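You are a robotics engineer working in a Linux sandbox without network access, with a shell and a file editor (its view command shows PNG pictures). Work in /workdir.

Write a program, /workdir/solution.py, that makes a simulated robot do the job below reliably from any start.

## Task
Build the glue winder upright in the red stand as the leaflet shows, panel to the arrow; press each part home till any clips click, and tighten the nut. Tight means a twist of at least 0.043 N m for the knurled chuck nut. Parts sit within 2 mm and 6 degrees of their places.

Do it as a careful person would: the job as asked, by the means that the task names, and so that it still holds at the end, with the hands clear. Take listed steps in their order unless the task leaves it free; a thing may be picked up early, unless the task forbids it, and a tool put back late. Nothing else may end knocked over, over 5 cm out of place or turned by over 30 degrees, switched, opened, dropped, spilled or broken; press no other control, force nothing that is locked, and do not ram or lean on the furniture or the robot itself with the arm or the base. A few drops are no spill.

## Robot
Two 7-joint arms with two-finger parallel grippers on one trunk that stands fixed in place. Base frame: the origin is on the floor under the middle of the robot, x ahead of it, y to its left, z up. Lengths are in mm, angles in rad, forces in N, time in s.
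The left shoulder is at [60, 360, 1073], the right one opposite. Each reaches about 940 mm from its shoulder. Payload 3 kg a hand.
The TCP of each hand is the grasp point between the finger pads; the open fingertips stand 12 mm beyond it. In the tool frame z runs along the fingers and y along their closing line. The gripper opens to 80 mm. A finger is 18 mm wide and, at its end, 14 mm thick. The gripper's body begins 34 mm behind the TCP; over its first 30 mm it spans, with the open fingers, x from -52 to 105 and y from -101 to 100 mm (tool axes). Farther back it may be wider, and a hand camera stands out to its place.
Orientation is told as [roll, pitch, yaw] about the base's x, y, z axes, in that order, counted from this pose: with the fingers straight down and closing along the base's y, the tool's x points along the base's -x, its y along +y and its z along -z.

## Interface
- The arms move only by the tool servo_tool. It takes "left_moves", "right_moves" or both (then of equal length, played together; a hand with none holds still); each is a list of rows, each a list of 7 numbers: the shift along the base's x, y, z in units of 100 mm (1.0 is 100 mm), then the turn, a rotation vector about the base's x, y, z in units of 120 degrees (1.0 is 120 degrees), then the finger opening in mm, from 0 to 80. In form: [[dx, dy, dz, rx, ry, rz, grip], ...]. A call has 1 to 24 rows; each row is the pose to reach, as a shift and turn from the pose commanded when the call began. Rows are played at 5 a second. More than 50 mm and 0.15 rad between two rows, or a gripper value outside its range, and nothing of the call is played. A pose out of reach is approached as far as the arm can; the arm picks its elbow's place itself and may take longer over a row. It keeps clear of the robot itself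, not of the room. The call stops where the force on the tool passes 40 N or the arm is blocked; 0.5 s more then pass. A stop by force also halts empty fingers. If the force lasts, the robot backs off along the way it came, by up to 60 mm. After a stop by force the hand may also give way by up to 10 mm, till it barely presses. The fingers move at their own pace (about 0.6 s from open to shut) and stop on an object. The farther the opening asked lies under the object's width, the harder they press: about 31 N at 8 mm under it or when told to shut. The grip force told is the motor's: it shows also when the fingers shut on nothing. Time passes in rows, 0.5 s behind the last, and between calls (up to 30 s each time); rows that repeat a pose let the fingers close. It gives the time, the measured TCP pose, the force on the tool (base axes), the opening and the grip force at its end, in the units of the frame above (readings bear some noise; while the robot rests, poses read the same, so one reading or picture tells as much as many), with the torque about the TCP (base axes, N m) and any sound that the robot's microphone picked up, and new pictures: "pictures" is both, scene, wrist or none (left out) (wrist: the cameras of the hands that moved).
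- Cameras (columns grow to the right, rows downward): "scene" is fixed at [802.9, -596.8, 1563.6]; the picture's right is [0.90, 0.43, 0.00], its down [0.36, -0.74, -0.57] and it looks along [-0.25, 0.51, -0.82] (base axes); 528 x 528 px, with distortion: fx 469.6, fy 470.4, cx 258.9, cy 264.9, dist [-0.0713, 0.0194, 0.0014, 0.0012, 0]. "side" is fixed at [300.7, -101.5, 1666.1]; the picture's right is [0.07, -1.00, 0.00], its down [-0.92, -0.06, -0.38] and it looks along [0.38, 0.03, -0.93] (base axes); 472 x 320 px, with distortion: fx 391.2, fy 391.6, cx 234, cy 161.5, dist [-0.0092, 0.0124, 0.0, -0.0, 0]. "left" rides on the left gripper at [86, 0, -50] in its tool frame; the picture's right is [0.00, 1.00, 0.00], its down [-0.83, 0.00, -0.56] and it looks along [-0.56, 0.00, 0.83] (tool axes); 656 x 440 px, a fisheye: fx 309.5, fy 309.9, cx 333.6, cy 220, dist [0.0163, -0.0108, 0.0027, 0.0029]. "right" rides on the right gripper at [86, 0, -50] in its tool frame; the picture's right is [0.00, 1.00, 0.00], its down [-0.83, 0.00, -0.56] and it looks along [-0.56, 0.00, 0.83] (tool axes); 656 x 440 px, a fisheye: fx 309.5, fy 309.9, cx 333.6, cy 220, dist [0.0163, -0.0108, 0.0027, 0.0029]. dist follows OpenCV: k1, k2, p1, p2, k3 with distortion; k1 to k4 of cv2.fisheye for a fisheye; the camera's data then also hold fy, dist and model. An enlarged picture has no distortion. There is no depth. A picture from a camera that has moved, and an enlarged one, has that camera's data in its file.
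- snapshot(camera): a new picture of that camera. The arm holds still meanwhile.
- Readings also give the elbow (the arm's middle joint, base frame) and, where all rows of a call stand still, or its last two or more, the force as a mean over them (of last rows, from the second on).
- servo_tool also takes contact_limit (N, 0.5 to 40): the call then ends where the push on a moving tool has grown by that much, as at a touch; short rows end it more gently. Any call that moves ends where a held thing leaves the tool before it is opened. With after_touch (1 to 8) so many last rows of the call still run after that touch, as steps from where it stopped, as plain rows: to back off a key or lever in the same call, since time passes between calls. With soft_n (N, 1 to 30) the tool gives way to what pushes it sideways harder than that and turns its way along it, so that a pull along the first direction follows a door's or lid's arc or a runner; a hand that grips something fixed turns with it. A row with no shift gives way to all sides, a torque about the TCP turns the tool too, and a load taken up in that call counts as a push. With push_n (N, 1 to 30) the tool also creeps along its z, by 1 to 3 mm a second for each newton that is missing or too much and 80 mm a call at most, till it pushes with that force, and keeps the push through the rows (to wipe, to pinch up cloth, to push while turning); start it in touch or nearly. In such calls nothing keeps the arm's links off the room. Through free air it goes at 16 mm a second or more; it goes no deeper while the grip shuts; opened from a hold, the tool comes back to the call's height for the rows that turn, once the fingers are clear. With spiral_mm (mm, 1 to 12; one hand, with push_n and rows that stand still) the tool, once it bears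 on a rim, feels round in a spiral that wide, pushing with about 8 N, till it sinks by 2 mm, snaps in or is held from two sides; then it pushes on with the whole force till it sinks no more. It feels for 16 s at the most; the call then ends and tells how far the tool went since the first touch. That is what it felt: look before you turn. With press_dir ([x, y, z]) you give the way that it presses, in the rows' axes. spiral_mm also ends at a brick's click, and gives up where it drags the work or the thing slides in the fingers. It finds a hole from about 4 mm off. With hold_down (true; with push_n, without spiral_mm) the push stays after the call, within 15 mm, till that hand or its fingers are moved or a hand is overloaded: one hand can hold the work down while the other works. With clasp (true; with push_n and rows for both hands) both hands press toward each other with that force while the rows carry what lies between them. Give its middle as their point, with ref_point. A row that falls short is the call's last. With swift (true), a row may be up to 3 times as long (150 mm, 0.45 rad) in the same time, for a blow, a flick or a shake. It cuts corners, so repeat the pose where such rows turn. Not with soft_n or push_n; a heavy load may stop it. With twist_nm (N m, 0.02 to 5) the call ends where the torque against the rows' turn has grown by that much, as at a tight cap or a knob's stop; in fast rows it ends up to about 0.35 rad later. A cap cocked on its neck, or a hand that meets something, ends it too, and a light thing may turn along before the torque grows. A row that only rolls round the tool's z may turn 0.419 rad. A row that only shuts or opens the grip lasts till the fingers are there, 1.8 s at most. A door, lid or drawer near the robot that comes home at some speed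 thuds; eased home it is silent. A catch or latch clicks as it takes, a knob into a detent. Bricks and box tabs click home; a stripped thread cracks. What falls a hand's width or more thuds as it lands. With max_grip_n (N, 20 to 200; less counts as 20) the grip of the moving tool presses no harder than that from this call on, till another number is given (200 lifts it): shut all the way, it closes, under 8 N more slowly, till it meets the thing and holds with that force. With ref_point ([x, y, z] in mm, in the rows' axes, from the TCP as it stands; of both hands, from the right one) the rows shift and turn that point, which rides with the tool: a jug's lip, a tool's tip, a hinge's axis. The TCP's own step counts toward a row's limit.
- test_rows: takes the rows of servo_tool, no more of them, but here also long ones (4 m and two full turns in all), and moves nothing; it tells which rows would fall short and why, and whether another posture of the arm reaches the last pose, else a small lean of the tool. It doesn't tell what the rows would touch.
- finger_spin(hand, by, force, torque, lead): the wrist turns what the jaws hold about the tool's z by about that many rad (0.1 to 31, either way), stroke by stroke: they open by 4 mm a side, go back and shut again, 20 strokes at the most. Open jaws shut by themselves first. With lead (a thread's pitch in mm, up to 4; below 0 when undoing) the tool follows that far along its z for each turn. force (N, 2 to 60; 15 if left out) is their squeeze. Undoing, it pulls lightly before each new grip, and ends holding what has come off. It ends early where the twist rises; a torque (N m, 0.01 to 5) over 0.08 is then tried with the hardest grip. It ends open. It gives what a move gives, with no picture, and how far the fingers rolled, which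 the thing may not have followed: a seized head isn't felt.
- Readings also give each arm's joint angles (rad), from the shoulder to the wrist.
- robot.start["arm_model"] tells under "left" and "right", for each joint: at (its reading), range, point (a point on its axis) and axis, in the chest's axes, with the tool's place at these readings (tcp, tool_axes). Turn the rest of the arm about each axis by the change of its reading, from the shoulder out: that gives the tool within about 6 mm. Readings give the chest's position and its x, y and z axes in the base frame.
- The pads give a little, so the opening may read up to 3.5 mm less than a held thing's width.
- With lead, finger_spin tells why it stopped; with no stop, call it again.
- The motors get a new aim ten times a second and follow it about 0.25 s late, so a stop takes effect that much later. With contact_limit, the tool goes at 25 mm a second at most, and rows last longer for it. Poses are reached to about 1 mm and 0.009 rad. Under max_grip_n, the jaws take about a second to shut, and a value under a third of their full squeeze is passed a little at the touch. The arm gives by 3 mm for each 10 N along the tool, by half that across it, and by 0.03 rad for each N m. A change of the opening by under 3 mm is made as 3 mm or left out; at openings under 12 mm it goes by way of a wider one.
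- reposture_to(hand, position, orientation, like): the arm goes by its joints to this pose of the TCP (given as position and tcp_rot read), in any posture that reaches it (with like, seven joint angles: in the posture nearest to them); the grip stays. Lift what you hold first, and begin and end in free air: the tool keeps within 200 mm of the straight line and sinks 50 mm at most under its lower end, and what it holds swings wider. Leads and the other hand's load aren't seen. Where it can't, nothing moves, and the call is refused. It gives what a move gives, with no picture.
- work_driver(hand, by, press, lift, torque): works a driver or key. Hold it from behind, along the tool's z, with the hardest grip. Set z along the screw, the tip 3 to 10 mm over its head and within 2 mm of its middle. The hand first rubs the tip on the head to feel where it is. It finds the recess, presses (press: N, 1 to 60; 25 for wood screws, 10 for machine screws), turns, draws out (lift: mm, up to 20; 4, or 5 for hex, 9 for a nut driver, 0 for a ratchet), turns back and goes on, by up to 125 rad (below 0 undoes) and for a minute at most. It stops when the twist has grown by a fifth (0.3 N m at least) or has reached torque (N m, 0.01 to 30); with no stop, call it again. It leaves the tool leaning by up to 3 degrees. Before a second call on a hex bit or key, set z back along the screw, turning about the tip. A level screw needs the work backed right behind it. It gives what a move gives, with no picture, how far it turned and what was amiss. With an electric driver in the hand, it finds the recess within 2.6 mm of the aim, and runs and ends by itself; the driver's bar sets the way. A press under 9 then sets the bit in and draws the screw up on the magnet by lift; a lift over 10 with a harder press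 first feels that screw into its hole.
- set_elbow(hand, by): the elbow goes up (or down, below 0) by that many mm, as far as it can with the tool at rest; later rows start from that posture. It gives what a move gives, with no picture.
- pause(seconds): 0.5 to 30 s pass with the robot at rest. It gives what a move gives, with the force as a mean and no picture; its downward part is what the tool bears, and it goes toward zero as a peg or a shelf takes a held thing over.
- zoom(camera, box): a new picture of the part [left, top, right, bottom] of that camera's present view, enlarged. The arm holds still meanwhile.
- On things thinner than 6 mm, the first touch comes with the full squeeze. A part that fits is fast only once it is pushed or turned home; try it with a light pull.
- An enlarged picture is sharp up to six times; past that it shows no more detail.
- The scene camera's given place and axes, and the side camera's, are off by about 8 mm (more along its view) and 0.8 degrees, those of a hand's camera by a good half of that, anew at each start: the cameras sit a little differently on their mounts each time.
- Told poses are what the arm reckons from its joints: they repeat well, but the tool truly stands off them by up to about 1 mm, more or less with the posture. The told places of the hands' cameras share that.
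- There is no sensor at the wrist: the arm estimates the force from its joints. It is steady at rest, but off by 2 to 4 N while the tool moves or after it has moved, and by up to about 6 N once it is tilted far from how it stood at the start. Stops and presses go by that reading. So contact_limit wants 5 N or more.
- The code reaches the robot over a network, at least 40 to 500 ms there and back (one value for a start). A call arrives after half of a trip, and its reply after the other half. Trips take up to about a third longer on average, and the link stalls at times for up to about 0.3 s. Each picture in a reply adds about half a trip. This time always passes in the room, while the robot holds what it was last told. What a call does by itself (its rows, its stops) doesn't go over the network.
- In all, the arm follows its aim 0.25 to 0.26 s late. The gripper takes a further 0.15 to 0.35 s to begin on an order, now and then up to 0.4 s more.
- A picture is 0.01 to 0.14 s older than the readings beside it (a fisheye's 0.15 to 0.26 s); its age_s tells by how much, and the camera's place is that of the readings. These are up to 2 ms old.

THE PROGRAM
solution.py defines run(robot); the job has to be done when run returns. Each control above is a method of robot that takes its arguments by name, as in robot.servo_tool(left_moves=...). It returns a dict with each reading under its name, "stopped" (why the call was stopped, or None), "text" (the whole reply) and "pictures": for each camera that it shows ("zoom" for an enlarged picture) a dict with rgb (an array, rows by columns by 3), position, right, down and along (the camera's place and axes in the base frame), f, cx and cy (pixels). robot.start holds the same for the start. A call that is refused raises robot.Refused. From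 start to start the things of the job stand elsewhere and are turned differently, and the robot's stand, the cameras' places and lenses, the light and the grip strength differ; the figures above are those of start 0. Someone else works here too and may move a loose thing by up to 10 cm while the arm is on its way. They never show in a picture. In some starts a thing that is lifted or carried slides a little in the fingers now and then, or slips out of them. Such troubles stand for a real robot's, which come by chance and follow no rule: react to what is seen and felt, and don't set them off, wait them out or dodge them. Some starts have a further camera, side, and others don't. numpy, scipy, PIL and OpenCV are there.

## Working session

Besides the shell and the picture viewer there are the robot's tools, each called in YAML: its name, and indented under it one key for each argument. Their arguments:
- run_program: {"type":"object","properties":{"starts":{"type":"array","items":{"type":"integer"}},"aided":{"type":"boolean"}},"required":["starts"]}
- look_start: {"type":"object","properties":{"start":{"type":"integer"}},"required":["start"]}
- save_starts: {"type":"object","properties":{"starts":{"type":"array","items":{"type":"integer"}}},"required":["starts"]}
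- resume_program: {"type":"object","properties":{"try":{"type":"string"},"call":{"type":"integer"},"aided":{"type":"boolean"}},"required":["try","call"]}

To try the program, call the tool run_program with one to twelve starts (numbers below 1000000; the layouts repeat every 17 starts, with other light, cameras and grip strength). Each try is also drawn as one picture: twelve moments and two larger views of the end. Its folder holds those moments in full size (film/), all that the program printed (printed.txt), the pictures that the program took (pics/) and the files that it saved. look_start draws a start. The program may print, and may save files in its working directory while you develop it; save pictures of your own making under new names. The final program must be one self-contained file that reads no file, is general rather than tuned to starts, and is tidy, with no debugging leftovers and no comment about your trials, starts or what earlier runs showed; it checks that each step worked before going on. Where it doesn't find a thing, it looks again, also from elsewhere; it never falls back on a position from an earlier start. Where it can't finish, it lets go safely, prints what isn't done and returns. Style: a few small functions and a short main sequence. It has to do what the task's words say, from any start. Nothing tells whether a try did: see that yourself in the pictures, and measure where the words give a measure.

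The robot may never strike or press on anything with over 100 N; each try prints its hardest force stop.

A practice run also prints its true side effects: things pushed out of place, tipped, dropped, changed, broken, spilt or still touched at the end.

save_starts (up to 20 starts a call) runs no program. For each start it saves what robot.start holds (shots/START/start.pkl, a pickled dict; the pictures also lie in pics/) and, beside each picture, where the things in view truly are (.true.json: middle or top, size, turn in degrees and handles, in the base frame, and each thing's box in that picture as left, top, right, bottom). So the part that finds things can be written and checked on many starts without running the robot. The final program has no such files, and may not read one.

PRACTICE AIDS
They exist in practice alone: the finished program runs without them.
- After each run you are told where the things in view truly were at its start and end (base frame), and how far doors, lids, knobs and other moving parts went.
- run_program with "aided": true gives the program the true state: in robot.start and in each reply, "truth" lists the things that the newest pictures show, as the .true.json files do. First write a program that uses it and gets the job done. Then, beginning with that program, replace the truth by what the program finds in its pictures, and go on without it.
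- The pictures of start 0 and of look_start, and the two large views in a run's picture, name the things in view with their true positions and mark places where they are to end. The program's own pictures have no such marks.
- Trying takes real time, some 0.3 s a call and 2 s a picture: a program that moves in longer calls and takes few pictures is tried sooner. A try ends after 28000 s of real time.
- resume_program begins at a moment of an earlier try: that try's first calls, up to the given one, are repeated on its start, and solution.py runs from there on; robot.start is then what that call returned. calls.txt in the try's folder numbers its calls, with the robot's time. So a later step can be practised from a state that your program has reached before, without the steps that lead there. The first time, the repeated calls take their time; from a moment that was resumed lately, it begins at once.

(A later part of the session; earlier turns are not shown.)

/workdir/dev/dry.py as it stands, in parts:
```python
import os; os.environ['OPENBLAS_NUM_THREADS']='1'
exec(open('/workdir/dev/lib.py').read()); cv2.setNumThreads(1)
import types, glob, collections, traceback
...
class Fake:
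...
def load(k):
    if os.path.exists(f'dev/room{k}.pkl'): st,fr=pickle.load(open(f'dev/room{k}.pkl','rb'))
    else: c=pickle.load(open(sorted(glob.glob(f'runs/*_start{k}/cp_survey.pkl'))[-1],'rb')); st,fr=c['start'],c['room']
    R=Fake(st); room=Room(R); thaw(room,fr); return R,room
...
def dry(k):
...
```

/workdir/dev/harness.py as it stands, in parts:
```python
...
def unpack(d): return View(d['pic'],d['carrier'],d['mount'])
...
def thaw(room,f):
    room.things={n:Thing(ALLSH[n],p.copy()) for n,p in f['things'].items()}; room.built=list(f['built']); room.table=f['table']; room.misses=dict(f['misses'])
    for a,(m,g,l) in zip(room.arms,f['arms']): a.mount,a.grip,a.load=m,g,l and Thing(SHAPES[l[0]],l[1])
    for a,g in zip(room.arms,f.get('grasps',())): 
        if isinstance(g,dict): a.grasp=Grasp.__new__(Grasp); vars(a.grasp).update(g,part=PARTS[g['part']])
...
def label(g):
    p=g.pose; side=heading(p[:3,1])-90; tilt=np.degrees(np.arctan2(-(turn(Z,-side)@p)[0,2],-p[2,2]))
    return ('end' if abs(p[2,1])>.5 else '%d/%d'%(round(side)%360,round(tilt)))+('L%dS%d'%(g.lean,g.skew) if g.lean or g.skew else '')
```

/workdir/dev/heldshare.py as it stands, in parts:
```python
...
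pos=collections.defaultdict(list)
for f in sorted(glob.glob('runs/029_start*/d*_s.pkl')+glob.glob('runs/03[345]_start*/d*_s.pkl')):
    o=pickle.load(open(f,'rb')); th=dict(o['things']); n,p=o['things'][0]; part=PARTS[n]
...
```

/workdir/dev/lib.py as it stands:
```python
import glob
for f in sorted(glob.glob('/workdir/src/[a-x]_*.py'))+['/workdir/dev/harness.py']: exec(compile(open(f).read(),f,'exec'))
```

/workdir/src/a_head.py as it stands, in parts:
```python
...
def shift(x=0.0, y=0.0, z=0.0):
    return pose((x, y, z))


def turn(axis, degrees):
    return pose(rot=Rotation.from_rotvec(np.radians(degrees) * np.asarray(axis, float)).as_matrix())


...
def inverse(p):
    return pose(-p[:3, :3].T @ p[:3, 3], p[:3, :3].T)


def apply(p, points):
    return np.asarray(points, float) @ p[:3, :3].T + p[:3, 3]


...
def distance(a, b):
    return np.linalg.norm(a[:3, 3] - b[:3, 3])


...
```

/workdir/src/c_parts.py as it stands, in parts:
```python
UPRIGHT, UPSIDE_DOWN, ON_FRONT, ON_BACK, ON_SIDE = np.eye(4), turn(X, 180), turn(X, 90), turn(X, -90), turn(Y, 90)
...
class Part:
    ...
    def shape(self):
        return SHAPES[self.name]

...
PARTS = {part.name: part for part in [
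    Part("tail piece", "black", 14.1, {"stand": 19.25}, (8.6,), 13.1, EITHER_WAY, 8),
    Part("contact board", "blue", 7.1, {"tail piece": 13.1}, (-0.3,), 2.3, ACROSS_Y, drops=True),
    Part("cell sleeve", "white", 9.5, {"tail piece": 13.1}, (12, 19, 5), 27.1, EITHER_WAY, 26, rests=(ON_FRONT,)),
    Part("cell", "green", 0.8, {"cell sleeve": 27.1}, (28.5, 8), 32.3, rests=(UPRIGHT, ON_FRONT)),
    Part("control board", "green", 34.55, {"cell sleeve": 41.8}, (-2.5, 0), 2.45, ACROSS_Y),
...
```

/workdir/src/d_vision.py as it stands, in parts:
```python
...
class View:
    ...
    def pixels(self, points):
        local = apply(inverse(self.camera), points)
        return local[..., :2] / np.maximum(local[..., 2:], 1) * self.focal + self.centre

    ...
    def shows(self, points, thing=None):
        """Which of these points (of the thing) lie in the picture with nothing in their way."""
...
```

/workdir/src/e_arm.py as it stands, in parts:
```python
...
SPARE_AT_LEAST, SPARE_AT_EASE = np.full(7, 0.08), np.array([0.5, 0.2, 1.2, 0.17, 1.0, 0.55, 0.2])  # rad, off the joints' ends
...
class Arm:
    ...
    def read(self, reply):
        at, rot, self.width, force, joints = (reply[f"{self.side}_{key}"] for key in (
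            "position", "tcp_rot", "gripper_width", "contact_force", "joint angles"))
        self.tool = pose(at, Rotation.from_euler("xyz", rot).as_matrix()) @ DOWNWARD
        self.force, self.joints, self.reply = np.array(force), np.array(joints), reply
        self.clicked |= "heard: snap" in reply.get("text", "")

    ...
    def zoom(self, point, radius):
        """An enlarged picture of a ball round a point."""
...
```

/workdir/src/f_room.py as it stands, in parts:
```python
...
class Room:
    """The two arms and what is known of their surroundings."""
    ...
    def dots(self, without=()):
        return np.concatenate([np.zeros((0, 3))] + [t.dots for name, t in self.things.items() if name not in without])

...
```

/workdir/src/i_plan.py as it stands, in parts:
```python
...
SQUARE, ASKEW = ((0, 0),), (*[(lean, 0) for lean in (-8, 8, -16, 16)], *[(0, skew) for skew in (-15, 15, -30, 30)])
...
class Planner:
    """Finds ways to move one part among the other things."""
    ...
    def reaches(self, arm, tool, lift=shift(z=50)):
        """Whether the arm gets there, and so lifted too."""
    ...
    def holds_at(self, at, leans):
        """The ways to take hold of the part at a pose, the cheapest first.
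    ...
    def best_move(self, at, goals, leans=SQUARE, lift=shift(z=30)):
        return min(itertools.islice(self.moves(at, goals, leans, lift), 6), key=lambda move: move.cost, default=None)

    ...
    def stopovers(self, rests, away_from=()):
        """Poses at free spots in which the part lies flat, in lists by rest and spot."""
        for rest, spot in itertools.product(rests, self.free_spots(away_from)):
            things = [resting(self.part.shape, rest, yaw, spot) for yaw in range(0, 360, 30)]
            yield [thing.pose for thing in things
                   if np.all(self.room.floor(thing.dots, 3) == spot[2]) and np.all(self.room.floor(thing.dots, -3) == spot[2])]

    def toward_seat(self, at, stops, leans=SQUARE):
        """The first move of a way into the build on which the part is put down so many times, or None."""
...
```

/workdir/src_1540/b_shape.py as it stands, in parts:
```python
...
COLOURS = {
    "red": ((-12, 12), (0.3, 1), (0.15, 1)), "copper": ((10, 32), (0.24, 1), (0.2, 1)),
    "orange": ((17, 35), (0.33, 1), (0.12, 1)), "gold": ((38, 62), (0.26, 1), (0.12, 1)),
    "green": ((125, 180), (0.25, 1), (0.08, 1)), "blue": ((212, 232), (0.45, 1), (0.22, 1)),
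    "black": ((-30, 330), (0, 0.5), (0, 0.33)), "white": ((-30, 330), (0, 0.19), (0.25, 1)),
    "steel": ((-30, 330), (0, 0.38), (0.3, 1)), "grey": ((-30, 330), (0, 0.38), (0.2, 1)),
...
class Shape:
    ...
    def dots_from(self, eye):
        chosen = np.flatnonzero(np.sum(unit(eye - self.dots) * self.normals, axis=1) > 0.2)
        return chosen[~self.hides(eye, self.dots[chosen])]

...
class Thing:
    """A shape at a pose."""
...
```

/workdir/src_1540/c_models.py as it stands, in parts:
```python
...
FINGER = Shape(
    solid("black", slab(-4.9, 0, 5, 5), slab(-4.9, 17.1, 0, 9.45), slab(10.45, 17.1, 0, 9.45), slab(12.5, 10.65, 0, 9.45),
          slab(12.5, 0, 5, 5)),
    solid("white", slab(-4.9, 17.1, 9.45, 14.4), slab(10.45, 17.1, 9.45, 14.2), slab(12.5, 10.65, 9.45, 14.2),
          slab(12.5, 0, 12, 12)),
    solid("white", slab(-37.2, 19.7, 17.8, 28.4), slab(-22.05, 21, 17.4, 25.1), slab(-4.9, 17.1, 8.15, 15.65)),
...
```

View /tmp/a.jpg

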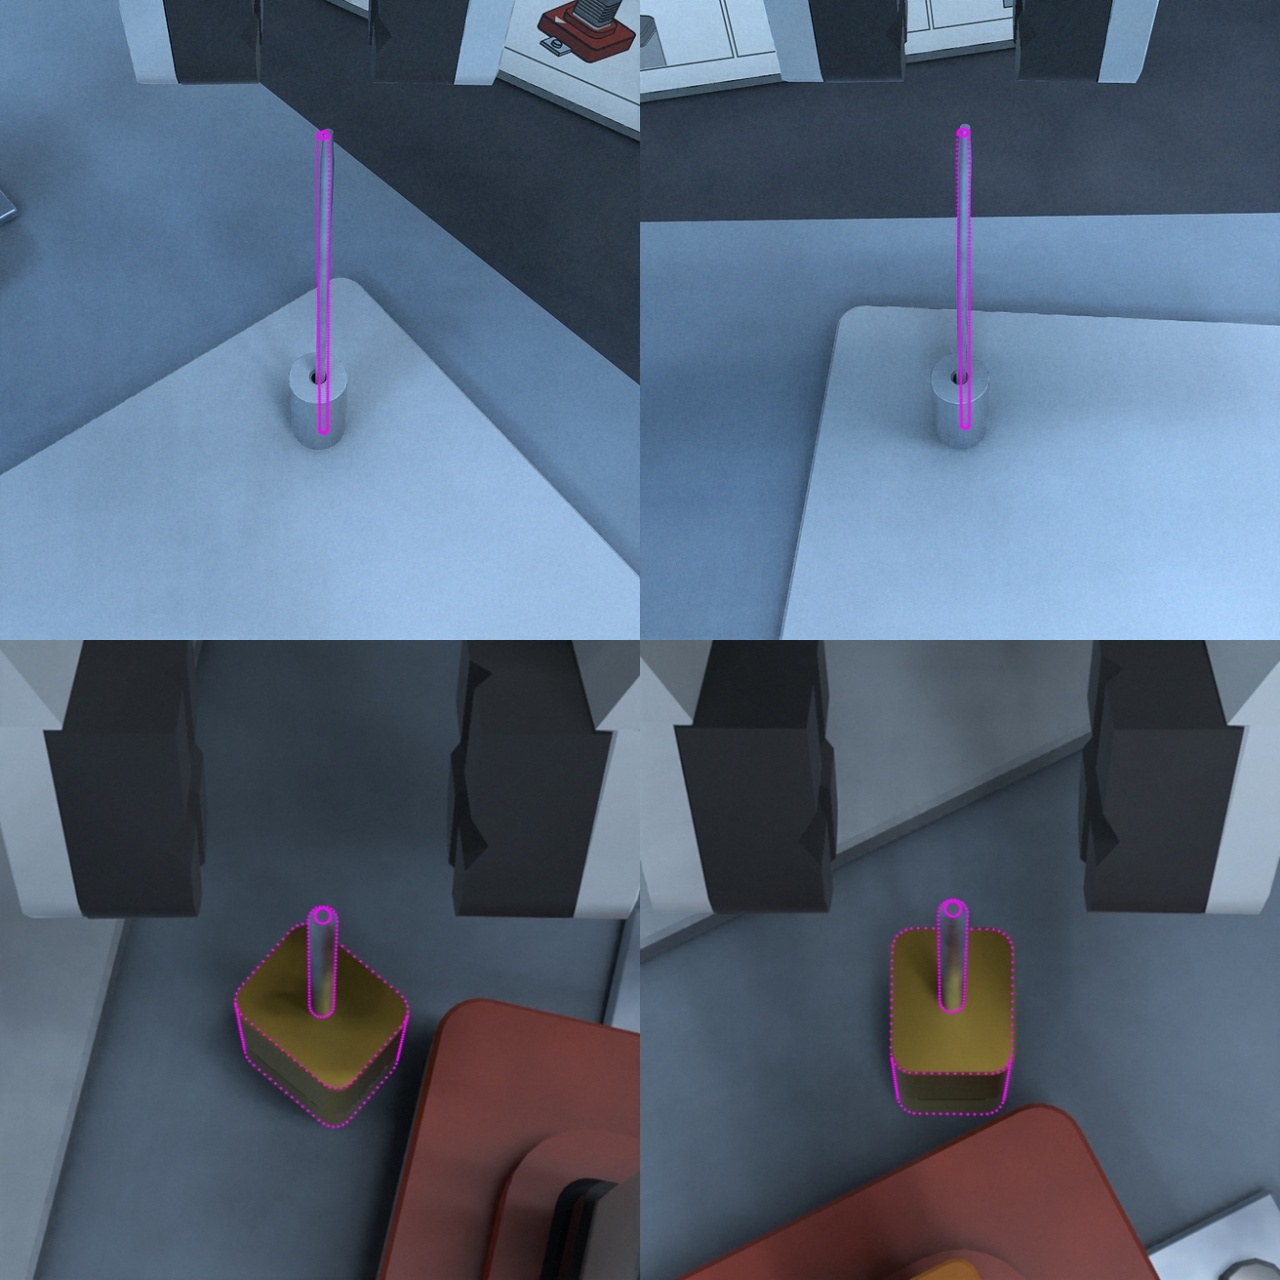

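```bash
cd /workdir; cat > /tmp/s.py <<'E'
exec(open('/workdir/dev/lib.py').read())
import glob
for r in sorted(glob.glob('runs/038_*')+glob.glob('runs/029_*')):
    out={0:[],1:[]}
    for f in sorted(glob.glob(r+'/d*_s.pkl')+glob.glob(r+'/d*_m.pkl')):
        d=pickle.load(open(f,'rb'))
        for v in d['views']:
            for i,(tool,w) in enumerate(d['arms']):
                if distance(tool,v['carrier'])<1:
                    V=unpack(v); px=[]
                    for side in (0,180):
                        th=Thing(FINGER,tool@turn(Z,side)@shift(y=w/2))
                        ch=th.shape.dots_from(apply(inverse(th.pose),V.eye)); ch=ch[th.shape.dot_colours[ch]==list(COLOURS).index('white')]
                        p=apply(th.pose,th.shape.dots[ch]); p=p[V.shows(p)]
                        u=np.round(V.pixels(p)).astype(int); px+=list(V.rgb[u[:,1],u[:,0]])
                    if len(px)>6: m=np.median(px,axis=0); out[i].append(np.r_[m/m[1],m[1]])
    for i in (0,1):
        a=np.array(out[i])
        if len(a): print(r,'LR'[i],len(a),'R/G %.2f..%.2f..%.2f'%tuple(np.percentile(a[:,0],[5,50,95])),'B/G %.2f..%.2f..%.2f'%tuple(np.percentile(a[:,2],[5,50,95])),'G %.0f..%.0f..%.0f'%tuple(np.percentile(a[:,3],[5,50,95])))
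E
timeout 500 python3 /tmp/s.py; ls runs/038_start42/pics | tail -8
```

```text
runs/029_start0 L 30 R/G 0.85..0.87..0.90 B/G 1.09..1.11..1.13 G 85..106..167
runs/029_start0 R 20 R/G 0.89..0.92..1.09 B/G 1.02..1.07..1.09 G 61..140..205
runs/029_start19 R 8 R/G 0.82..0.83..0.84 B/G 1.08..1.10..1.13 G 87..98..117
runs/029_start21 L 15 R/G 0.86..0.89..0.91 B/G 1.07..1.11..1.16 G 112..123..156
runs/029_start21 R 4 R/G 0.83..0.83..0.85 B/G 1.13..1.15..1.16 G 130..136..169
runs/029_start26 L 24 R/G 0.84..0.88..0.89 B/G 1.14..1.16..1.20 G 70..115..130
runs/029_start35 L 17 R/G 0.80..0.84..0.85 B/G 1.16..1.19..1.23 G 97..107..127
runs/029_start35 R 31 R/G 0.85..0.88..0.94 B/G 1.01..1.14..1.18 G 80..134..179
runs/029_start37 L 31 R/G 0.84..0.86..0.89 B/G 1.07..1.11..1.14 G 100..118..160
runs/029_start37 R 4 R/G 0.85..0.86..0.87 B/G 1.11..1.12..1.12 G 109..113..133
runs/038_start39 L 57 R/G 0.84..0.88..0.89 B/G 1.02..1.04..1.08 G 66..92..138
runs/038_start39 R 4 R/G 0.88..0.89..0.93 B/G 0.93..1.05..1.06 G 94..124..126
runs/038_start40 L 46 R/G 0.86..0.89..0.93 B/G 1.06..1.08..1.12 G 76..116..164
runs/038_start40 R 11 R/G 0.79..0.80..0.81 B/G 1.14..1.16..1.19 G 112..145..157
runs/038_start41 L 1 R/G 0.90..0.90..0.90 B/G 1.10..1.10..1.10 G 50..50..50
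runs/038_start41 R 1 R/G 0.88..0.88..0.88 B/G 1.09..1.09..1.09 G 113..113..113
runs/038_start42 L 28 R/G 0.87..0.89..0.92 B/G 1.01..1.03..1.06 G 67..87..135
runs/038_start42 R 18 R/G 0.87..0.89..0.92 B/G 1.03..1.05..1.06 G 94..105..160
runs/038_start46 L 27 R/G 0.86..0.88..0.93 B/G 1.09..1.11..1.16 G 59..124..146
runs/038_start46 R 29 R/G 0.74..0.79..0.81 B/G 1.16..1.20..1.26 G 72..134..186
runs/038_start48 L 3 R/G 0.84..0.89..0.90 B/G 1.10..1.10..1.12 G 85..86..91
runs/038_start48 R 29 R/G 0.83..0.88..0.90 B/G 1.09..1.11..1.17 G 67..88..155
518_zoom.json
518_zoom.png
519_zoom.json
519_zoom.png
522_zoom.json
522_zoom.png
524_zoom.json
524_zoom.png
```

```bash
cd /workdir; sed -n 455,475p runs/038_start42/calls.txt; ls runs/038_start42/pics | grep png | tail -5; python3 -c "
import cv2,numpy as np,glob
f=sorted(glob.glob('runs/038_start42/pics/*zoom.png'))[-2:]
ims=[cv2.imread(x) for x in f]; print([i.shape for i in ims]); cv2.imwrite('/tmp/a.jpg',np.hstack([cv2.resize(i,(800,800)) for i in ims]))"
```

```text
455 924.6 s zoom
456 927.7 s servo_tool
457 928.8 s servo_tool
458 930.0 s servo_tool
459 931.2 s servo_tool
460 932.4 s servo_tool
461 933.5 s servo_tool
462 934.7 s servo_tool
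463 935.9 s servo_tool
464 937.0 s servo_tool
465 939.0 s servo_tool
466 940.8 s servo_tool
467 942.4 s servo_tool
468 942.7 s zoom
469 943.1 s zoom
470 948.5 s servo_tool
471 953.1 s servo_tool
472 953.4 s zoom
473 956.3 s servo_tool
474 956.6 s zoom
475 965.5 s servo_tool
505_zoom.png
518_zoom.png
519_zoom.png
522_zoom.png
524_zoom.png
[(656, 656, 3), (656, 656, 3)]
```

View /tmp/a.jpg

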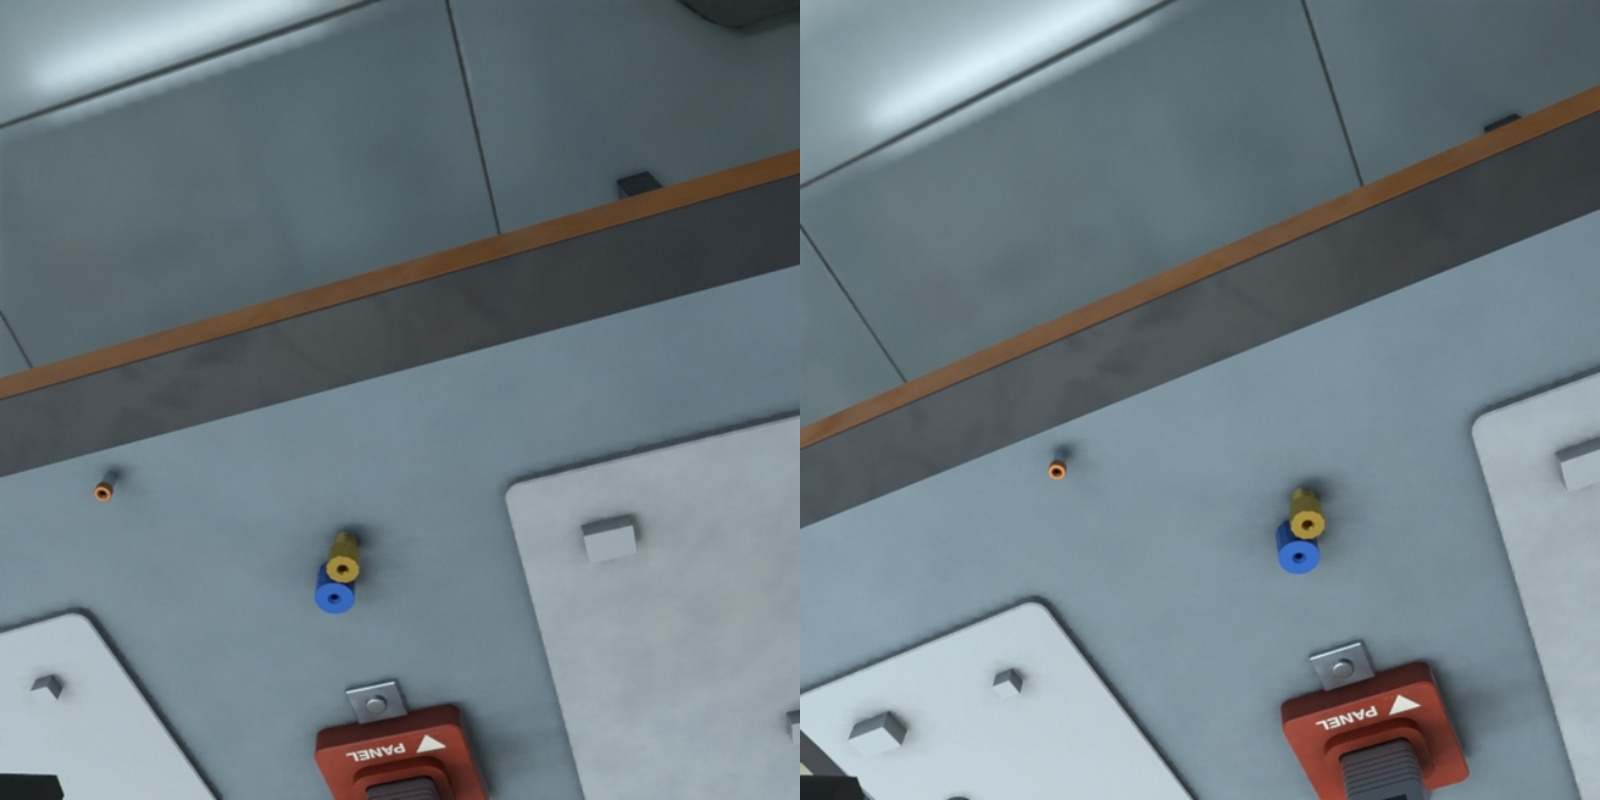

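```bash
cd /workdir; cat > dev/why3.py <<'E'
import sys; args=sys.argv[1:]; sys.argv=sys.argv[:1]
exec(open('dev/dry.py').read())
def loadcp(f):
    c=pickle.load(open(f,'rb')); R=Fake(c['start']); room=Room(R); thaw(room,c['room']); return R,room
if args:
    R,room=loadcp(args[0]); part=PARTS[[x for x in PARTS if x.startswith(args[1])][0]]
    pl=Planner(room,part); at=pl.at
    for pl.spare in (SPARE_AT_EASE,SPARE_AT_LEAST):
      for leans in (SQUARE,ASKEW):
        H=pl.holds_at(at,leans); print('holds',len(H),'reach',sum(pl.reaches(h.arm,h.tool) for h in H),collections.Counter(label(h.grasp).split('/')[-1] for h in H))
        if leans is ASKEW: continue
        for goals in pl.stopovers((UPRIGHT,ON_FRONT,ON_SIDE)):
            ms=[m for m in (pl.best_move(at,[g],leans) for g in goals) if m]
            print('  goals',len(goals),goals and goals[0][:3,3].round(),goals and goals[0][2,:3].round(),'moves',len(ms),[label(m.grasp) for m in ms[:3]],'on',[bool(pl.toward_seat(m.goal,0)) for m in ms[:4]],pl.patience)
E
timeout 500 python3 dev/why3.py runs/038_start42/cp_withdraw.pkl chuck;  timeout 500 python3 dev/why3.py runs/038_start41/cp_withdraw.pkl tail
```

```text
holds 108 reach 79 Counter({'180': 24, '-165': 24, '165': 22, '-150': 18, '-135': 12, '150': 8})
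  goals 12 [411.  21. 745.] [0. 0. 1.] moves 0 [] on [] 29892
  goals 12 [559.  71. 745.] [0. 0. 1.] moves 0 [] on [] 29892
  goals 12 [361. -14. 745.] [0. 0. 1.] moves 0 [] on [] 29892
  goals 12 [ 595. -304.  740.] [0. 0. 1.] moves 0 [] on [] 29892
  goals 12 [496.  -7. 745.] [0. 0. 1.] moves 0 [] on [] 29892
  goals 12 [411.  30. 752.] [0. 1. 0.] moves 0 [] on [] 29892
  goals 12 [559.  80. 752.] [0. 1. 0.] moves 0 [] on [] 29892
  goals 12 [361.  -5. 752.] [0. 1. 0.] moves 0 [] on [] 29892
  goals 12 [ 595. -295.  747.] [0. 1. 0.] moves 0 [] on [] 29892
  goals 12 [496.   2. 752.] [0. 1. 0.] moves 0 [] on [] 29892
  goals 12 [402.  21. 752.] [-1.  0.  0.] moves 0 [] on [] 29892
  goals 12 [551.  71. 752.] [-1.  0.  0.] moves 0 [] on [] 29892
  goals 12 [353. -14. 752.] [-1.  0.  0.] moves 0 [] on [] 29892
  goals 12 [ 586. -304.  747.] [-1.  0.  0.] moves 0 [] on [] 29892
  goals 12 [487.  -7. 752.] [-1.  0.  0.] moves 0 [] on [] 29892
holds 408 reach 285 Counter({'180L-8S0': 22, '180L8S0': 22, '-165L-8S0': 22, '-165L8S0': 22, '180L-16S0': 22, '180L16S0': 22, '-165L-16S0': 22, '-165L16S0': 22, '165L-8S0': 20, '165L8S0': 20, '165L16S0': 20, '165L-16S0': 18, '-150L16S0': 18, '-150L-8S0': 16, '-150L8S0': 16, '-150L-16S0': 16, '150L8S0': 14, '-135L8S0': 12, '-135L-8S0': 12, '150L-16S0': 12, '150L16S0': 12, '150L-8S0': 10, '-135L0S30': 6, '-150L0S30': 4, '150L0S30': 4, '-150L0S-30': 2})
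holds 108 reach 80 Counter({'180': 24, '-165': 24, '165': 22, '-150': 18, '-135': 12, '150': 8})
  goals 12 [411.  21. 745.] [0. 0. 1.] moves 0 [] on [] 29028
  goals 12 [559.  71. 745.] [0. 0. 1.] moves 0 [] on [] 29028
  goals 12 [361. -14. 745.] [0. 0. 1.] moves 0 [] on [] 29028
  goals 12 [ 595. -304.  740.] [0. 0. 1.] moves 0 [] on [] 29028
  goals 12 [496.  -7. 745.] [0. 0. 1.] moves 0 [] on [] 29028
  goals 12 [411.  30. 752.] [0. 1. 0.] moves 0 [] on [] 29028
  goals 12 [559.  80. 752.] [0. 1. 0.] moves 0 [] on [] 29028
  goals 12 [361.  -5. 752.] [0. 1. 0.] moves 0 [] on [] 29028
  goals 12 [ 595. -295.  747.] [0. 1. 0.] moves 0 [] on [] 29028
  goals 12 [496.   2. 752.] [0. 1. 0.] moves 0 [] on [] 29028
  goals 12 [402.  21. 752.] [-1.  0.  0.] moves 0 [] on [] 29028
  goals 12 [551.  71. 752.] [-1.  0.  0.] moves 0 [] on [] 29028
  goals 12 [353. -14. 752.] [-1.  0.  0.] moves 0 [] on [] 29028
  goals 12 [ 586. -304.  747.] [-1.  0.  0.] moves 0 [] on [] 29028
  goals 12 [487.  -7. 752.] [-1.  0.  0.] moves 0 [] on [] 29028
holds 408 reach 294 Counter({'180L-8S0': 22, '180L8S0': 22, '-165L-8S0': 22, '-165L8S0': 22, '180L-16S0': 22, '180L16S0': 22, '-165L-16S0': 22, '-165L16S0': 22, '165L-8S0': 20, '165L8S0': 20, '165L16S0': 20, '165L-16S0': 18, '-150L16S0': 18, '-150L-8S0': 16, '-150L8S0': 16, '-150L-16S0': 16, '150L8S0': 14, '-135L8S0': 12, '-135L-8S0': 12, '150L-16S0': 12, '150L16S0': 12, '150L-8S0': 10, '-135L0S30': 6, '-150L0S30': 4, '150L0S30': 4, '-150L0S-30': 2})
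holds 4 reach 2 Counter({'180': 4})
  goals 12 [608. 149. 745.] [0. 0. 1.] moves 0 [] on [] 29998
  goals 12 [658.  85. 745.] [0. 0. 1.] moves 0 [] on [] 29998
  goals 12 [ 658. -184.  740.] [0. 0. 1.] moves 0 [] on [] 29998
  goals 12 [587.   0. 745.] [0. 0. 1.] moves 0 [] on [] 29998
  goals 12 [ 722. -191.  745.] [0. 0. 1.] moves 0 [] on [] 29998
  goals 12 [608. 155. 758.] [0. 1. 0.] moves 0 [] on [] 29998
  goals 12 [658.  91. 758.] [0. 1. 0.] moves 0 [] on [] 29998
  goals 12 [ 658. -178.  753.] [0. 1. 0.] moves 0 [] on [] 29998
  goals 12 [587.   6. 758.] [0. 1. 0.] moves 0 [] on [] 29998
  goals 12 [ 722. -185.  758.] [0. 1. 0.] moves 0 [] on [] 29998
  goals 12 [602. 149. 761.] [-1.  0.  0.] moves 0 [] on [] 29998
  goals 12 [652.  85. 761.] [-1.  0.  0.] moves 0 [] on [] 29998
  goals 12 [ 652. -184.  756.] [-1.  0.  0.] moves 0 [] on [] 29998
  goals 12 [581.   0. 761.] [-1.  0.  0.] moves 0 [] on [] 29998
  goals 12 [ 716. -191.  761.] [-1.  0.  0.] moves 0 [] on [] 29998
holds 6 reach 3 Counter({'180L0S-15': 4, '180L0S15': 2})
holds 4 reach 2 Counter({'180': 4})
  goals 12 [608. 149. 745.] [0. 0. 1.] moves 0 [] on [] 29990
  goals 12 [658.  85. 745.] [0. 0. 1.] moves 0 [] on [] 29990
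  goals 12 [ 658. -184.  740.] [0. 0. 1.] moves 0 [] on [] 29990
  goals 12 [587.   0. 745.] [0. 0. 1.] moves 0 [] on [] 29990
  goals 12 [ 722. -191.  745.] [0. 0. 1.] moves 0 [] on [] 29990
  goals 12 [608. 155. 758.] [0. 1. 0.] moves 0 [] on [] 29990
  goals 12 [658.  91. 758.] [0. 1. 0.] moves 0 [] on [] 29990
  goals 12 [ 658. -178.  753.] [0. 1. 0.] moves 0 [] on [] 29990
  goals 12 [587.   6. 758.] [0. 1. 0.] moves 0 [] on [] 29990
  goals 12 [ 722. -185.  758.] [0. 1. 0.] moves 0 [] on [] 29990
  goals 12 [602. 149. 761.] [-1.  0.  0.] moves 0 [] on [] 29990
  goals 12 [652.  85. 761.] [-1.  0.  0.] moves 0 [] on [] 29990
  goals 12 [ 652. -184.  756.] [-1.  0.  0.] moves 0 [] on [] 29990
  goals 12 [581.   0. 761.] [-1.  0.  0.] moves 0 [] on [] 29990
  goals 12 [ 716. -191.  761.] [-1.  0.  0.] moves 0 [] on [] 29990
holds 6 reach 3 Counter({'180L0S-15': 4, '180L0S15': 2})
```

```bash
cd /workdir; awk '/checkpoint nose piece/,/checkpoint nut/' runs/038_start39/log.txt | grep -vE '^\s+(return|raise|\^|~|move =|step)' | cut -c1-210
```

```text
checkpoint nose piece call 436 t None cpu 109 MB 489
chuck body left 270/-90 stopover [466.84  31.86 746.7   80.93  46.72  46.72] []
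 measure chuck body True moved [-1.19 -0.09  1.53] 178.5 [ 381.31  240.49  748.23  -15.47  133.21 -107.23] low -0.51 vs truth [ 0.41 -0.4   0.23] yaw -24.0 tilt 101.0
chuck body left 90/-90 stopover [466.83  31.86 746.69 -52.38  90.73 -90.73] []
    home_in [-0.61  0.61  0.92] [2.1 0.3 0.1] None
    home_in [ 0.69 -0.69  1.12] [ 1.3  0.9 -1.2] None
    home_in [-0.31  0.51 -0.48] [ 2.6 -0.6 -0.9] None
    home_in [-0.71 -0.69 -0.38] [ 2.6 -0.4 -1.5] None
    home_in [0.19 0.21 0.32] [ 0.9 -0.6 -0.6] None
  width 11.6 of 12.7 34.0
    home_in [0.02 0.47 1.4 ] [ 2.8 -1.9 -0.3] None
    home_in [-0.18 -0.03  0.  ] [ 2.9  0.4 -1.4] None
chuck body left 90/-60 last []
 measure chuck body True moved [ 0.61 -0.79 -2.04] 0.5 [467.32  31.19 744.65 -51.96  91.18 -91.18] low -2.04 vs truth [ 0.37 -0.58 -1.35] yaw 58.0 tilt 91.0
chuck body left 90/-50 last []
    home_in [-0.44 -0.21  1.89] [ 1.7 -1.7  0.1] None
    home_in [-0.14 -0.11  0.89] [ 1.8 -0.7  2.2] None
    home_in [-0.24 -0.11  0.89] [0.8 1.3 7.7] None
   # 463 servo_tool stopped in row 3 (left hand): the force on the tool changed by as much as was asked; the commanded pose now lies on the row's line, as far along as the tool got
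    home_in [-0.14 -0.01  0.89] [2.9 0.1 1.3] TOUCH
  width 11.2 of 12.7 34.2
 sight 470 moved [-0.13 -0.58 -0.26 -0.22 -0.25 -0.68] build [-0.06 -0.02 -0.84] in stand [   7.66    0.2   139.99   -4.9     2.   -119.91] last [  6.33   0.33 107.94  -0.31   3.94   1.01] 0.47
 sight 473 moved [ 0.03  0.06  0.07  0.08 -0.08 -0.37] build [ 0.19 -0.07  0.95] in stand [   7.77   -0.09  127.64   -4.4     2.41 -120.42] last [  6.37   0.33 107.87  -0.33   3.92   1.01] 0.42
  peck gearbox [   0.3    -0.15   39.79    0.09   -0.26 -121.35] h -3.61 [ 0.8 -2.9  0.9]
   press from 4.19
   press gone [-0.1  0.  -1.8] lag [ 0.18 -0.34  0.05] [ 0.6  1.3 -0.2] 11.2 0.3
   press gone [ 0.   0.  -2.4] lag [ 0.21 -0.34  1.95] [1.5 1.7 3.8] 11.2 0.3
   press gone [ 0.1  0.9 -2.9] lag [0.55 0.11 3.95] [-0.1  1.1  8. ] 11.2 0.5
   press gone [-0.1  0.7 -3.3] lag [0.89 0.18 6.05] [-0.4  1.5 13.8] 11.2 0.7
   press gone [-0.2  0.9 -3.4] lag [1.24 0.45 8.45] [ 1.3  2.  20.9] 11.2 0.8
   press gone [ 0.2  0.1 -3.6] lag [ 1.53 -0.12  9.45] [ 1.4  2.9 24.4] 11.2 0.7
 sight 485 moved [-0.51 -0.43  0.18 -0.16 -0.09 -0.18] build [ 0.43  0.12 -0.05] in stand [   6.98    0.42  120.59   -4.43    1.98 -120.49] last [  6.42   0.33 107.87  -0.27   3.95   1.02] 0.54
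SEATED chuck body [  -0.05    0.61    2.14    0.01   -0.24 -121.48] 0.54 
    home_in [-0.    0.19  1.85] [ 1.8 -0.7  1.1] None
    home_in [ 0.2  -0.01 -0.35] [ 1.5 -1.3  0.3] None
   press gone [ 0.4 -0.1 -1.1] lag [0.6  0.03 0.9 ] [ 1.  -0.3  3.8] 0.0 0.2
   press gone [-0.3  0.1 -1.4] lag [0.49 0.   3.1 ] [ 1.4 -0.9  6.7] 0.0 0.2
   press gone [-0.1 -0.3 -1.9] lag [ 0.73 -0.39  5.1 ] [ 0.9 -0.6 10.1] 0.0 0.4
   press gone [-0.1 -0.2 -2.5] lag [ 0.98 -0.61  7.  ] [ 0.1 -0.5 13.8] 0.0 0.5
   press gone [ 0.  -0.5 -2.7] lag [ 1.45 -1.17  9.3 ] [ 0.1 -0.9 18.6] 0.0 0.6
   # 495 servo_tool heard: snap
   press gone [ 0.7 -0.1 -3.1] lag [ 2.6  -1.19 11.4 ] [ 0.2  0.1 22.6] 0.0 0.6
   # 496 servo_tool stopped in row 2 (left hand): the force on the tool passed its limit at 40 N (the readings are from after the stop); the commanded pose is now the measured one
 sight 500 moved [-0.23  0.17 -1.23  0.07  0.95 -0.69] build [ 0.03  0.25 -0.25] in stand [   7.33    0.33  119.57   -3.41    2.46 -121.22] last [  6.42   0.37 107.83  -0.41   4.02   1.06] 0.43
SEATED chuck body [   0.37    0.52    1.15    1.06    0.26 -122.17] 0.43 CLICKED
TRUTH hous [ 3.3  0.6 68.5]/0 nose [  6.4   0.9 114.4]/0 chuc [  6.7   0.3 129.4]/0
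checkpoint chuck body call 500 t None cpu 120 MB 489
collet right 0/0 last []
 measure collet True moved [ 1.37 -0.19 -1.28] 1.8 [ 749.37 -148.11  739.56    0.     -0.      1.9 ] low -0.83 vs truth [ 0.37 -0.11  0.14] yaw -143.0 tilt 0.0
collet right 0/0 last []
    home_in [-0.57  0.71  1.59] [ 1.2 -0.9  1. ] None
    home_in [-0.27 -0.19  0.39] [0.1 0.4 0. ] None
    home_in [-0.37  0.01 -0.31] [0.3 0.3 0.6] None
  width 5.1 of 6.3 34.0
 sight 515 moved [-0.01  0.08  0.22  0.22  0.37 -0.06] build [-0.08  1.14 -0.1 ] in stand [  8.9   -0.64 146.21   3.11   2.65  90.26] last [  7.31   0.32 119.56   0.21   3.54  -0.04] 0.43
 sight 518 moved [ 0.05 -0.02 -0.08  0.02  0.24 -0.02] build [0.16 0.   0.04] in stand [  8.89   0.5  140.37   2.76   2.22  90.24] last [  7.27   0.28 119.55   0.07   3.57  -0.04] 0.57
  peck chuck body [-0.26  0.3  15.48  0.07  0.11 90.32] h -3.22 [ 1.9 -0.3  0.7]
   press from 3.69
   press gone [ 0.3 -0.1 -1.3] lag [-0.27  0.18 -0.02] [ 0.6 -0.6  0.1] 5.1 0.7
   press gone [ 0.   0.1 -3.4] lag [-0.36  0.31 -0.56] [ 0.2 -0.3  0.4] 5.1 0.7
   press gone [ 0.   0.2 -3.6] lag [-0.36  0.48  0.68] [ 0.1 -0.1  2. ] 5.1 0.7
   press gone [ 0.1  0.3 -3.8] lag [-0.26  0.72  1.68] [ 0.2 -0.3  3.8] 5.1 0.8
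   press gone [ 0.5 -0.5 -4. ] lag [0.37 0.33 2.68] [ 0.8 -0.4  4.7] 5.1 0.9
 sight 530 moved [ 0.41  0.35  0.32  0.95  0.01 -0.08] build [ 0.19 -0.03  0.29] in stand [  8.01   0.02 129.34   3.63   3.65  90.15] last [  7.4    0.31 119.52  -0.07   3.66  -0.04] 0.45
SEATED collet [-0.01 -0.3   0.13  0.81  0.73 90.24] 0.45 
TRUTH nose [  7.   -0.1 114.1]/0 chuc [  8.    0.  129.1]/0 coll [  8.4   0.1 136.1]/0
checkpoint collet call 530 t None cpu 125 MB 489
rod left 0/0 last []
 measure rod True moved [-0.64 -0.15  1.02] 1.4 [768.64  87.68 744.02  -0.     0.    -0.24] low -1.38 vs truth [ 0.64 -1.32 -0.88] yaw -45.0 tilt 1.0
rod left 0/0 last []
    home_in [-0.54  0.41  0.53] [2.2 0.6 0.3] None
    home_in [-0.04  0.11 -0.27] [3.3 0.5 0.1] None
  width 1.4 of 1.9 33.3
 sight 544 moved [-1.02  0.04  1.09  0.03  1.1  -0.06] build [ 0.25 -0.91 -0.14] in stand [  7.26  -0.08 149.97   0.76   5.77  29.8 ] last [  7.97   0.07 129.29  -0.09   4.65   0.  ] 0.72
 sight 547 moved [-0.09  0.02  0.11 -0.    0.01 -0.07] build [-0.13  0.04  0.14] in stand [  9.16   0.2  143.38   1.22   4.46  29.83] last [  8.01  -0.01 129.27  -0.11   4.69   0.  ] 0.69
  peck collet [ 0.16  0.16  8.16  0.07 -0.03 29.85] h -4.99 [1.9 0.2 1.2]
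   press from 2.26
   press gone [-0.1  0.1 -1.9] lag [-0.44  0.41 -1.65] [-0.7 -0.1 -0.5] 1.4 0.2
   press gone [ 0.2 -0.1 -2.3] lag [-0.21  0.28  0.15] [-0.8 -0.4  3.2] 1.4 0.2
   press gone [ 0.1 -0.3 -2.6] lag [ 0.17 -0.03  1.05] [-1.1 -0.2  5.8] 1.4 0.3
 sight 557 moved [ 2.06  3.56  0.32  0.08 -7.88  0.45] build [-0.24  0.19  0.06] in stand [  9.32   4.01 130.     3.33  -3.17  30.01] last [  7.91   0.06 129.3   -0.14   4.65   0.01] 0.48
SEATED rod [ 1.34  3.95  0.42  2.25 -7.75 30.13] 0.48 
TROUBLE Traceback (most recent call last):
  File "solution.py", line 1863, in persist
  File "solution.py", line 1893, in build_in
<run_path>.Trouble: the rod isn't in its place

 sight 567 moved [-0.32 -0.    0.8  -0.53 -5.88 -0.7 ] build [-0.6   0.73  0.6 ] in stand [  8.58  -0.03 129.87  -0.69  -1.22  -0.67] last [  7.84   0.21 129.39  -0.18   4.62   0.01] 0.56
 sight 569 moved [-0.02  0.03 -0.04 -0.01  0.05 -0.65] build [-0.12  0.12 -0.04] in stand [  8.73   0.01 129.85  -0.69  -1.17  -1.32] last [  7.89   0.27 129.47  -0.19   4.63   0.01] 0.53
SEATED rod [ 0.81 -0.26  0.04 -0.45 -5.8  -1.36] 0.53 
TRUTH chuc [  8.6   0.5 128.4]/0 coll [  8.4  -0.2 135.5]/3 rod [  7.6   0.8 176.6]/5
checkpoint rod call 569 t None cpu 137 MB 489
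nut left 30/15 stopover [560.91 325.46 745.4    0.     0.   -30.  ] []
 measure nut True moved [-0.47 -0.3   0.21] 3.7 [785.99 194.47 739.69   0.    -0.     6.35] low -0.70 vs truth [-0.01 -1.53 -0.51] yaw -41.0 tilt 0.0
nut left 30/0 stopover [560.91 325.46 745.4    0.     0.   -30.  ] []
    home_in [0.21 0.83 0.36] [ 2.2 -0.4 -1.3] None
    home_in [-0.09  0.23  0.06] [ 2.7 -0.2 -1.3] None
  width 14.8 of 15.9 34.5
  refold left [ 2.36  0.76 -2.29  2.46  0.57  1.29  0.37] [ 0.06 -0.48  0.01  2.49  0.01  1.13  0.06]
TROUBLE Traceback (most recent call last):
  File "solution.py", line 1863, in persist
  File "solution.py", line 1889, in build_in
  File "solution.py", line 1494, in fetch
    put_down(room, move.arm, move.goal)
  File "solution.py", line 1439, in put_down
    room.move(arm, over(room, arm, tool, arm.width, 12), rest=1)
  File "solution.py", line 1004, in move
    if not (self.try_move(arm, goal, grip, rest) or self.refold_for(arm, goal) and self.try_move(arm, goal, grip, rest)):
  File "solution.py", line 996, in refold_for
    arm.refold(arm.high_up(goal), way[1])
  File "solution.py", line 820, in refold
    self.read(self.robot.reposture_to(hand=self.side, position=tool[:3, 3].tolist(), orientation=rot.tolist(), like=joints.tolist()))
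  File "solution.py", line 1967, in g
    s.calls+=1; o=f(**k); s.last=o
Refused: it found no way there; nothing moved

    home_in [-0.44  0.29 -0.2 ] [ 3.5 -1.4  1.1] None
nut left 0/0 stopover [560.91 325.44 745.4    0.     0.     0.  ] []
 measure nut True moved [-0.26  0.17  0.43] 1.6 [785.28 194.96 739.92  -0.    -0.     4.72] low -0.48 vs truth [ 0.28 -1.04 -0.28] yaw -40.0 tilt 0.0
nut left 30/15 stopover [560.91 325.46 745.4    0.     0.   -30.  ] []
    home_in [-0.75  0.41 -0.34] [ 3.  -0.7 -0.4] None
    home_in [-0.35  0.61  0.66] [ 3.9  0.6 -0.2] None
    home_in [ 0.35  0.11 -0.34] [2.6 0.4 1. ] None
  width 14.3 of 15.9 34.1
    home_in [-0.85  0.94  0.02] [ 1.7 -0.4 -1.1] None
    home_in [ 0.35 -0.26 -0.08] [ 1.3 -0.8  0.3] None
nut left 30/40 last []
 measure nut True moved [-0.79  0.13  0.39] 6.6 [560.47 325.33 745.71   0.    -0.   -23.37] low 0.31 vs truth [-0.53 -0.67  0.51] yaw -68.0 tilt 0.0
nut left 30/40 last []
    home_in [-0.2   0.55  0.01] [ 1.9  0.1 -0.1] None
  width 14.5 of 15.9 34.5
 sight 618 moved [ 0.71  0.53  0.32  0.83 -0.85  0.96] build [-0.01  0.17 -0.37] in stand [  8.27   2.06 237.31  -0.06  -1.79   0.97] last [  8.62   0.16 129.82  -0.64  -1.06  -0.01] 0.54
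 sight 621 moved [ 0.15 -0.1  -0.42 -0.6  -0.05  0.01] build [-0.27 -0.95 -0.1 ] in stand [  6.51   1.46 208.37  -1.05  -1.28   0.96] last [  8.7    0.15 129.82  -0.7   -1.19  -0.  ] 0.50
  peck rod [ 0.15 -0.17 73.7  -0.35 -0.1   0.97] h -4.80 [ 2.   0.1 -2.1]
 sight 627 moved [-0.2  -0.18  1.97  0.99  0.65 -0.85] build [ 0.13 -0.28  1.48] in stand [  9.05   0.67 142.3    1.37   4.35   0.03] last [  8.65   0.29 129.82  -0.6   -1.14  -0.  ] 0.43
  peck chuck body [ 0.01  0.13 13.63 -0.25 -0.01  0.52] h -5.07 [ 3.2 -0.3 -0.6]
   press from 0.33
   press gone [ 0.4 -0.2 -0.6] lag [ 0.18  0.37 -1.08] [-0.4  0.   2.3] 14.5 0.5
   press gone [-0.1 -0.2 -0.7] lag [-0.04  0.23  0.02] [ 0.  -0.2  3.2] 14.5 0.4
   press gone [-0.2 -0.4 -1.1] lag [ 0.01 -0.17  0.82] [ 0.2 -0.2  5.3] 14.5 0.4
 sight 636 moved [-0.51 -0.3  -0.39  0.38  0.83  0.66] build [-0.03  0.69 -0.8 ] in stand [  9.04  -0.39 132.72   0.08   4.67   1.13] last [  8.6    0.48 129.82  -0.39  -0.91  -0.  ] 0.54
SEATED nut [ 0.12 -0.74  0.13  0.12  0.94  1.17] 0.54 
TRUTH coll [  8.9  -0.5 135.2]/2 rod [ 10.3   2.6 176.2]/4 nut [  9.3  -0.5 140.2]/0
checkpoint nut call 636 t None cpu 173 MB 489
```

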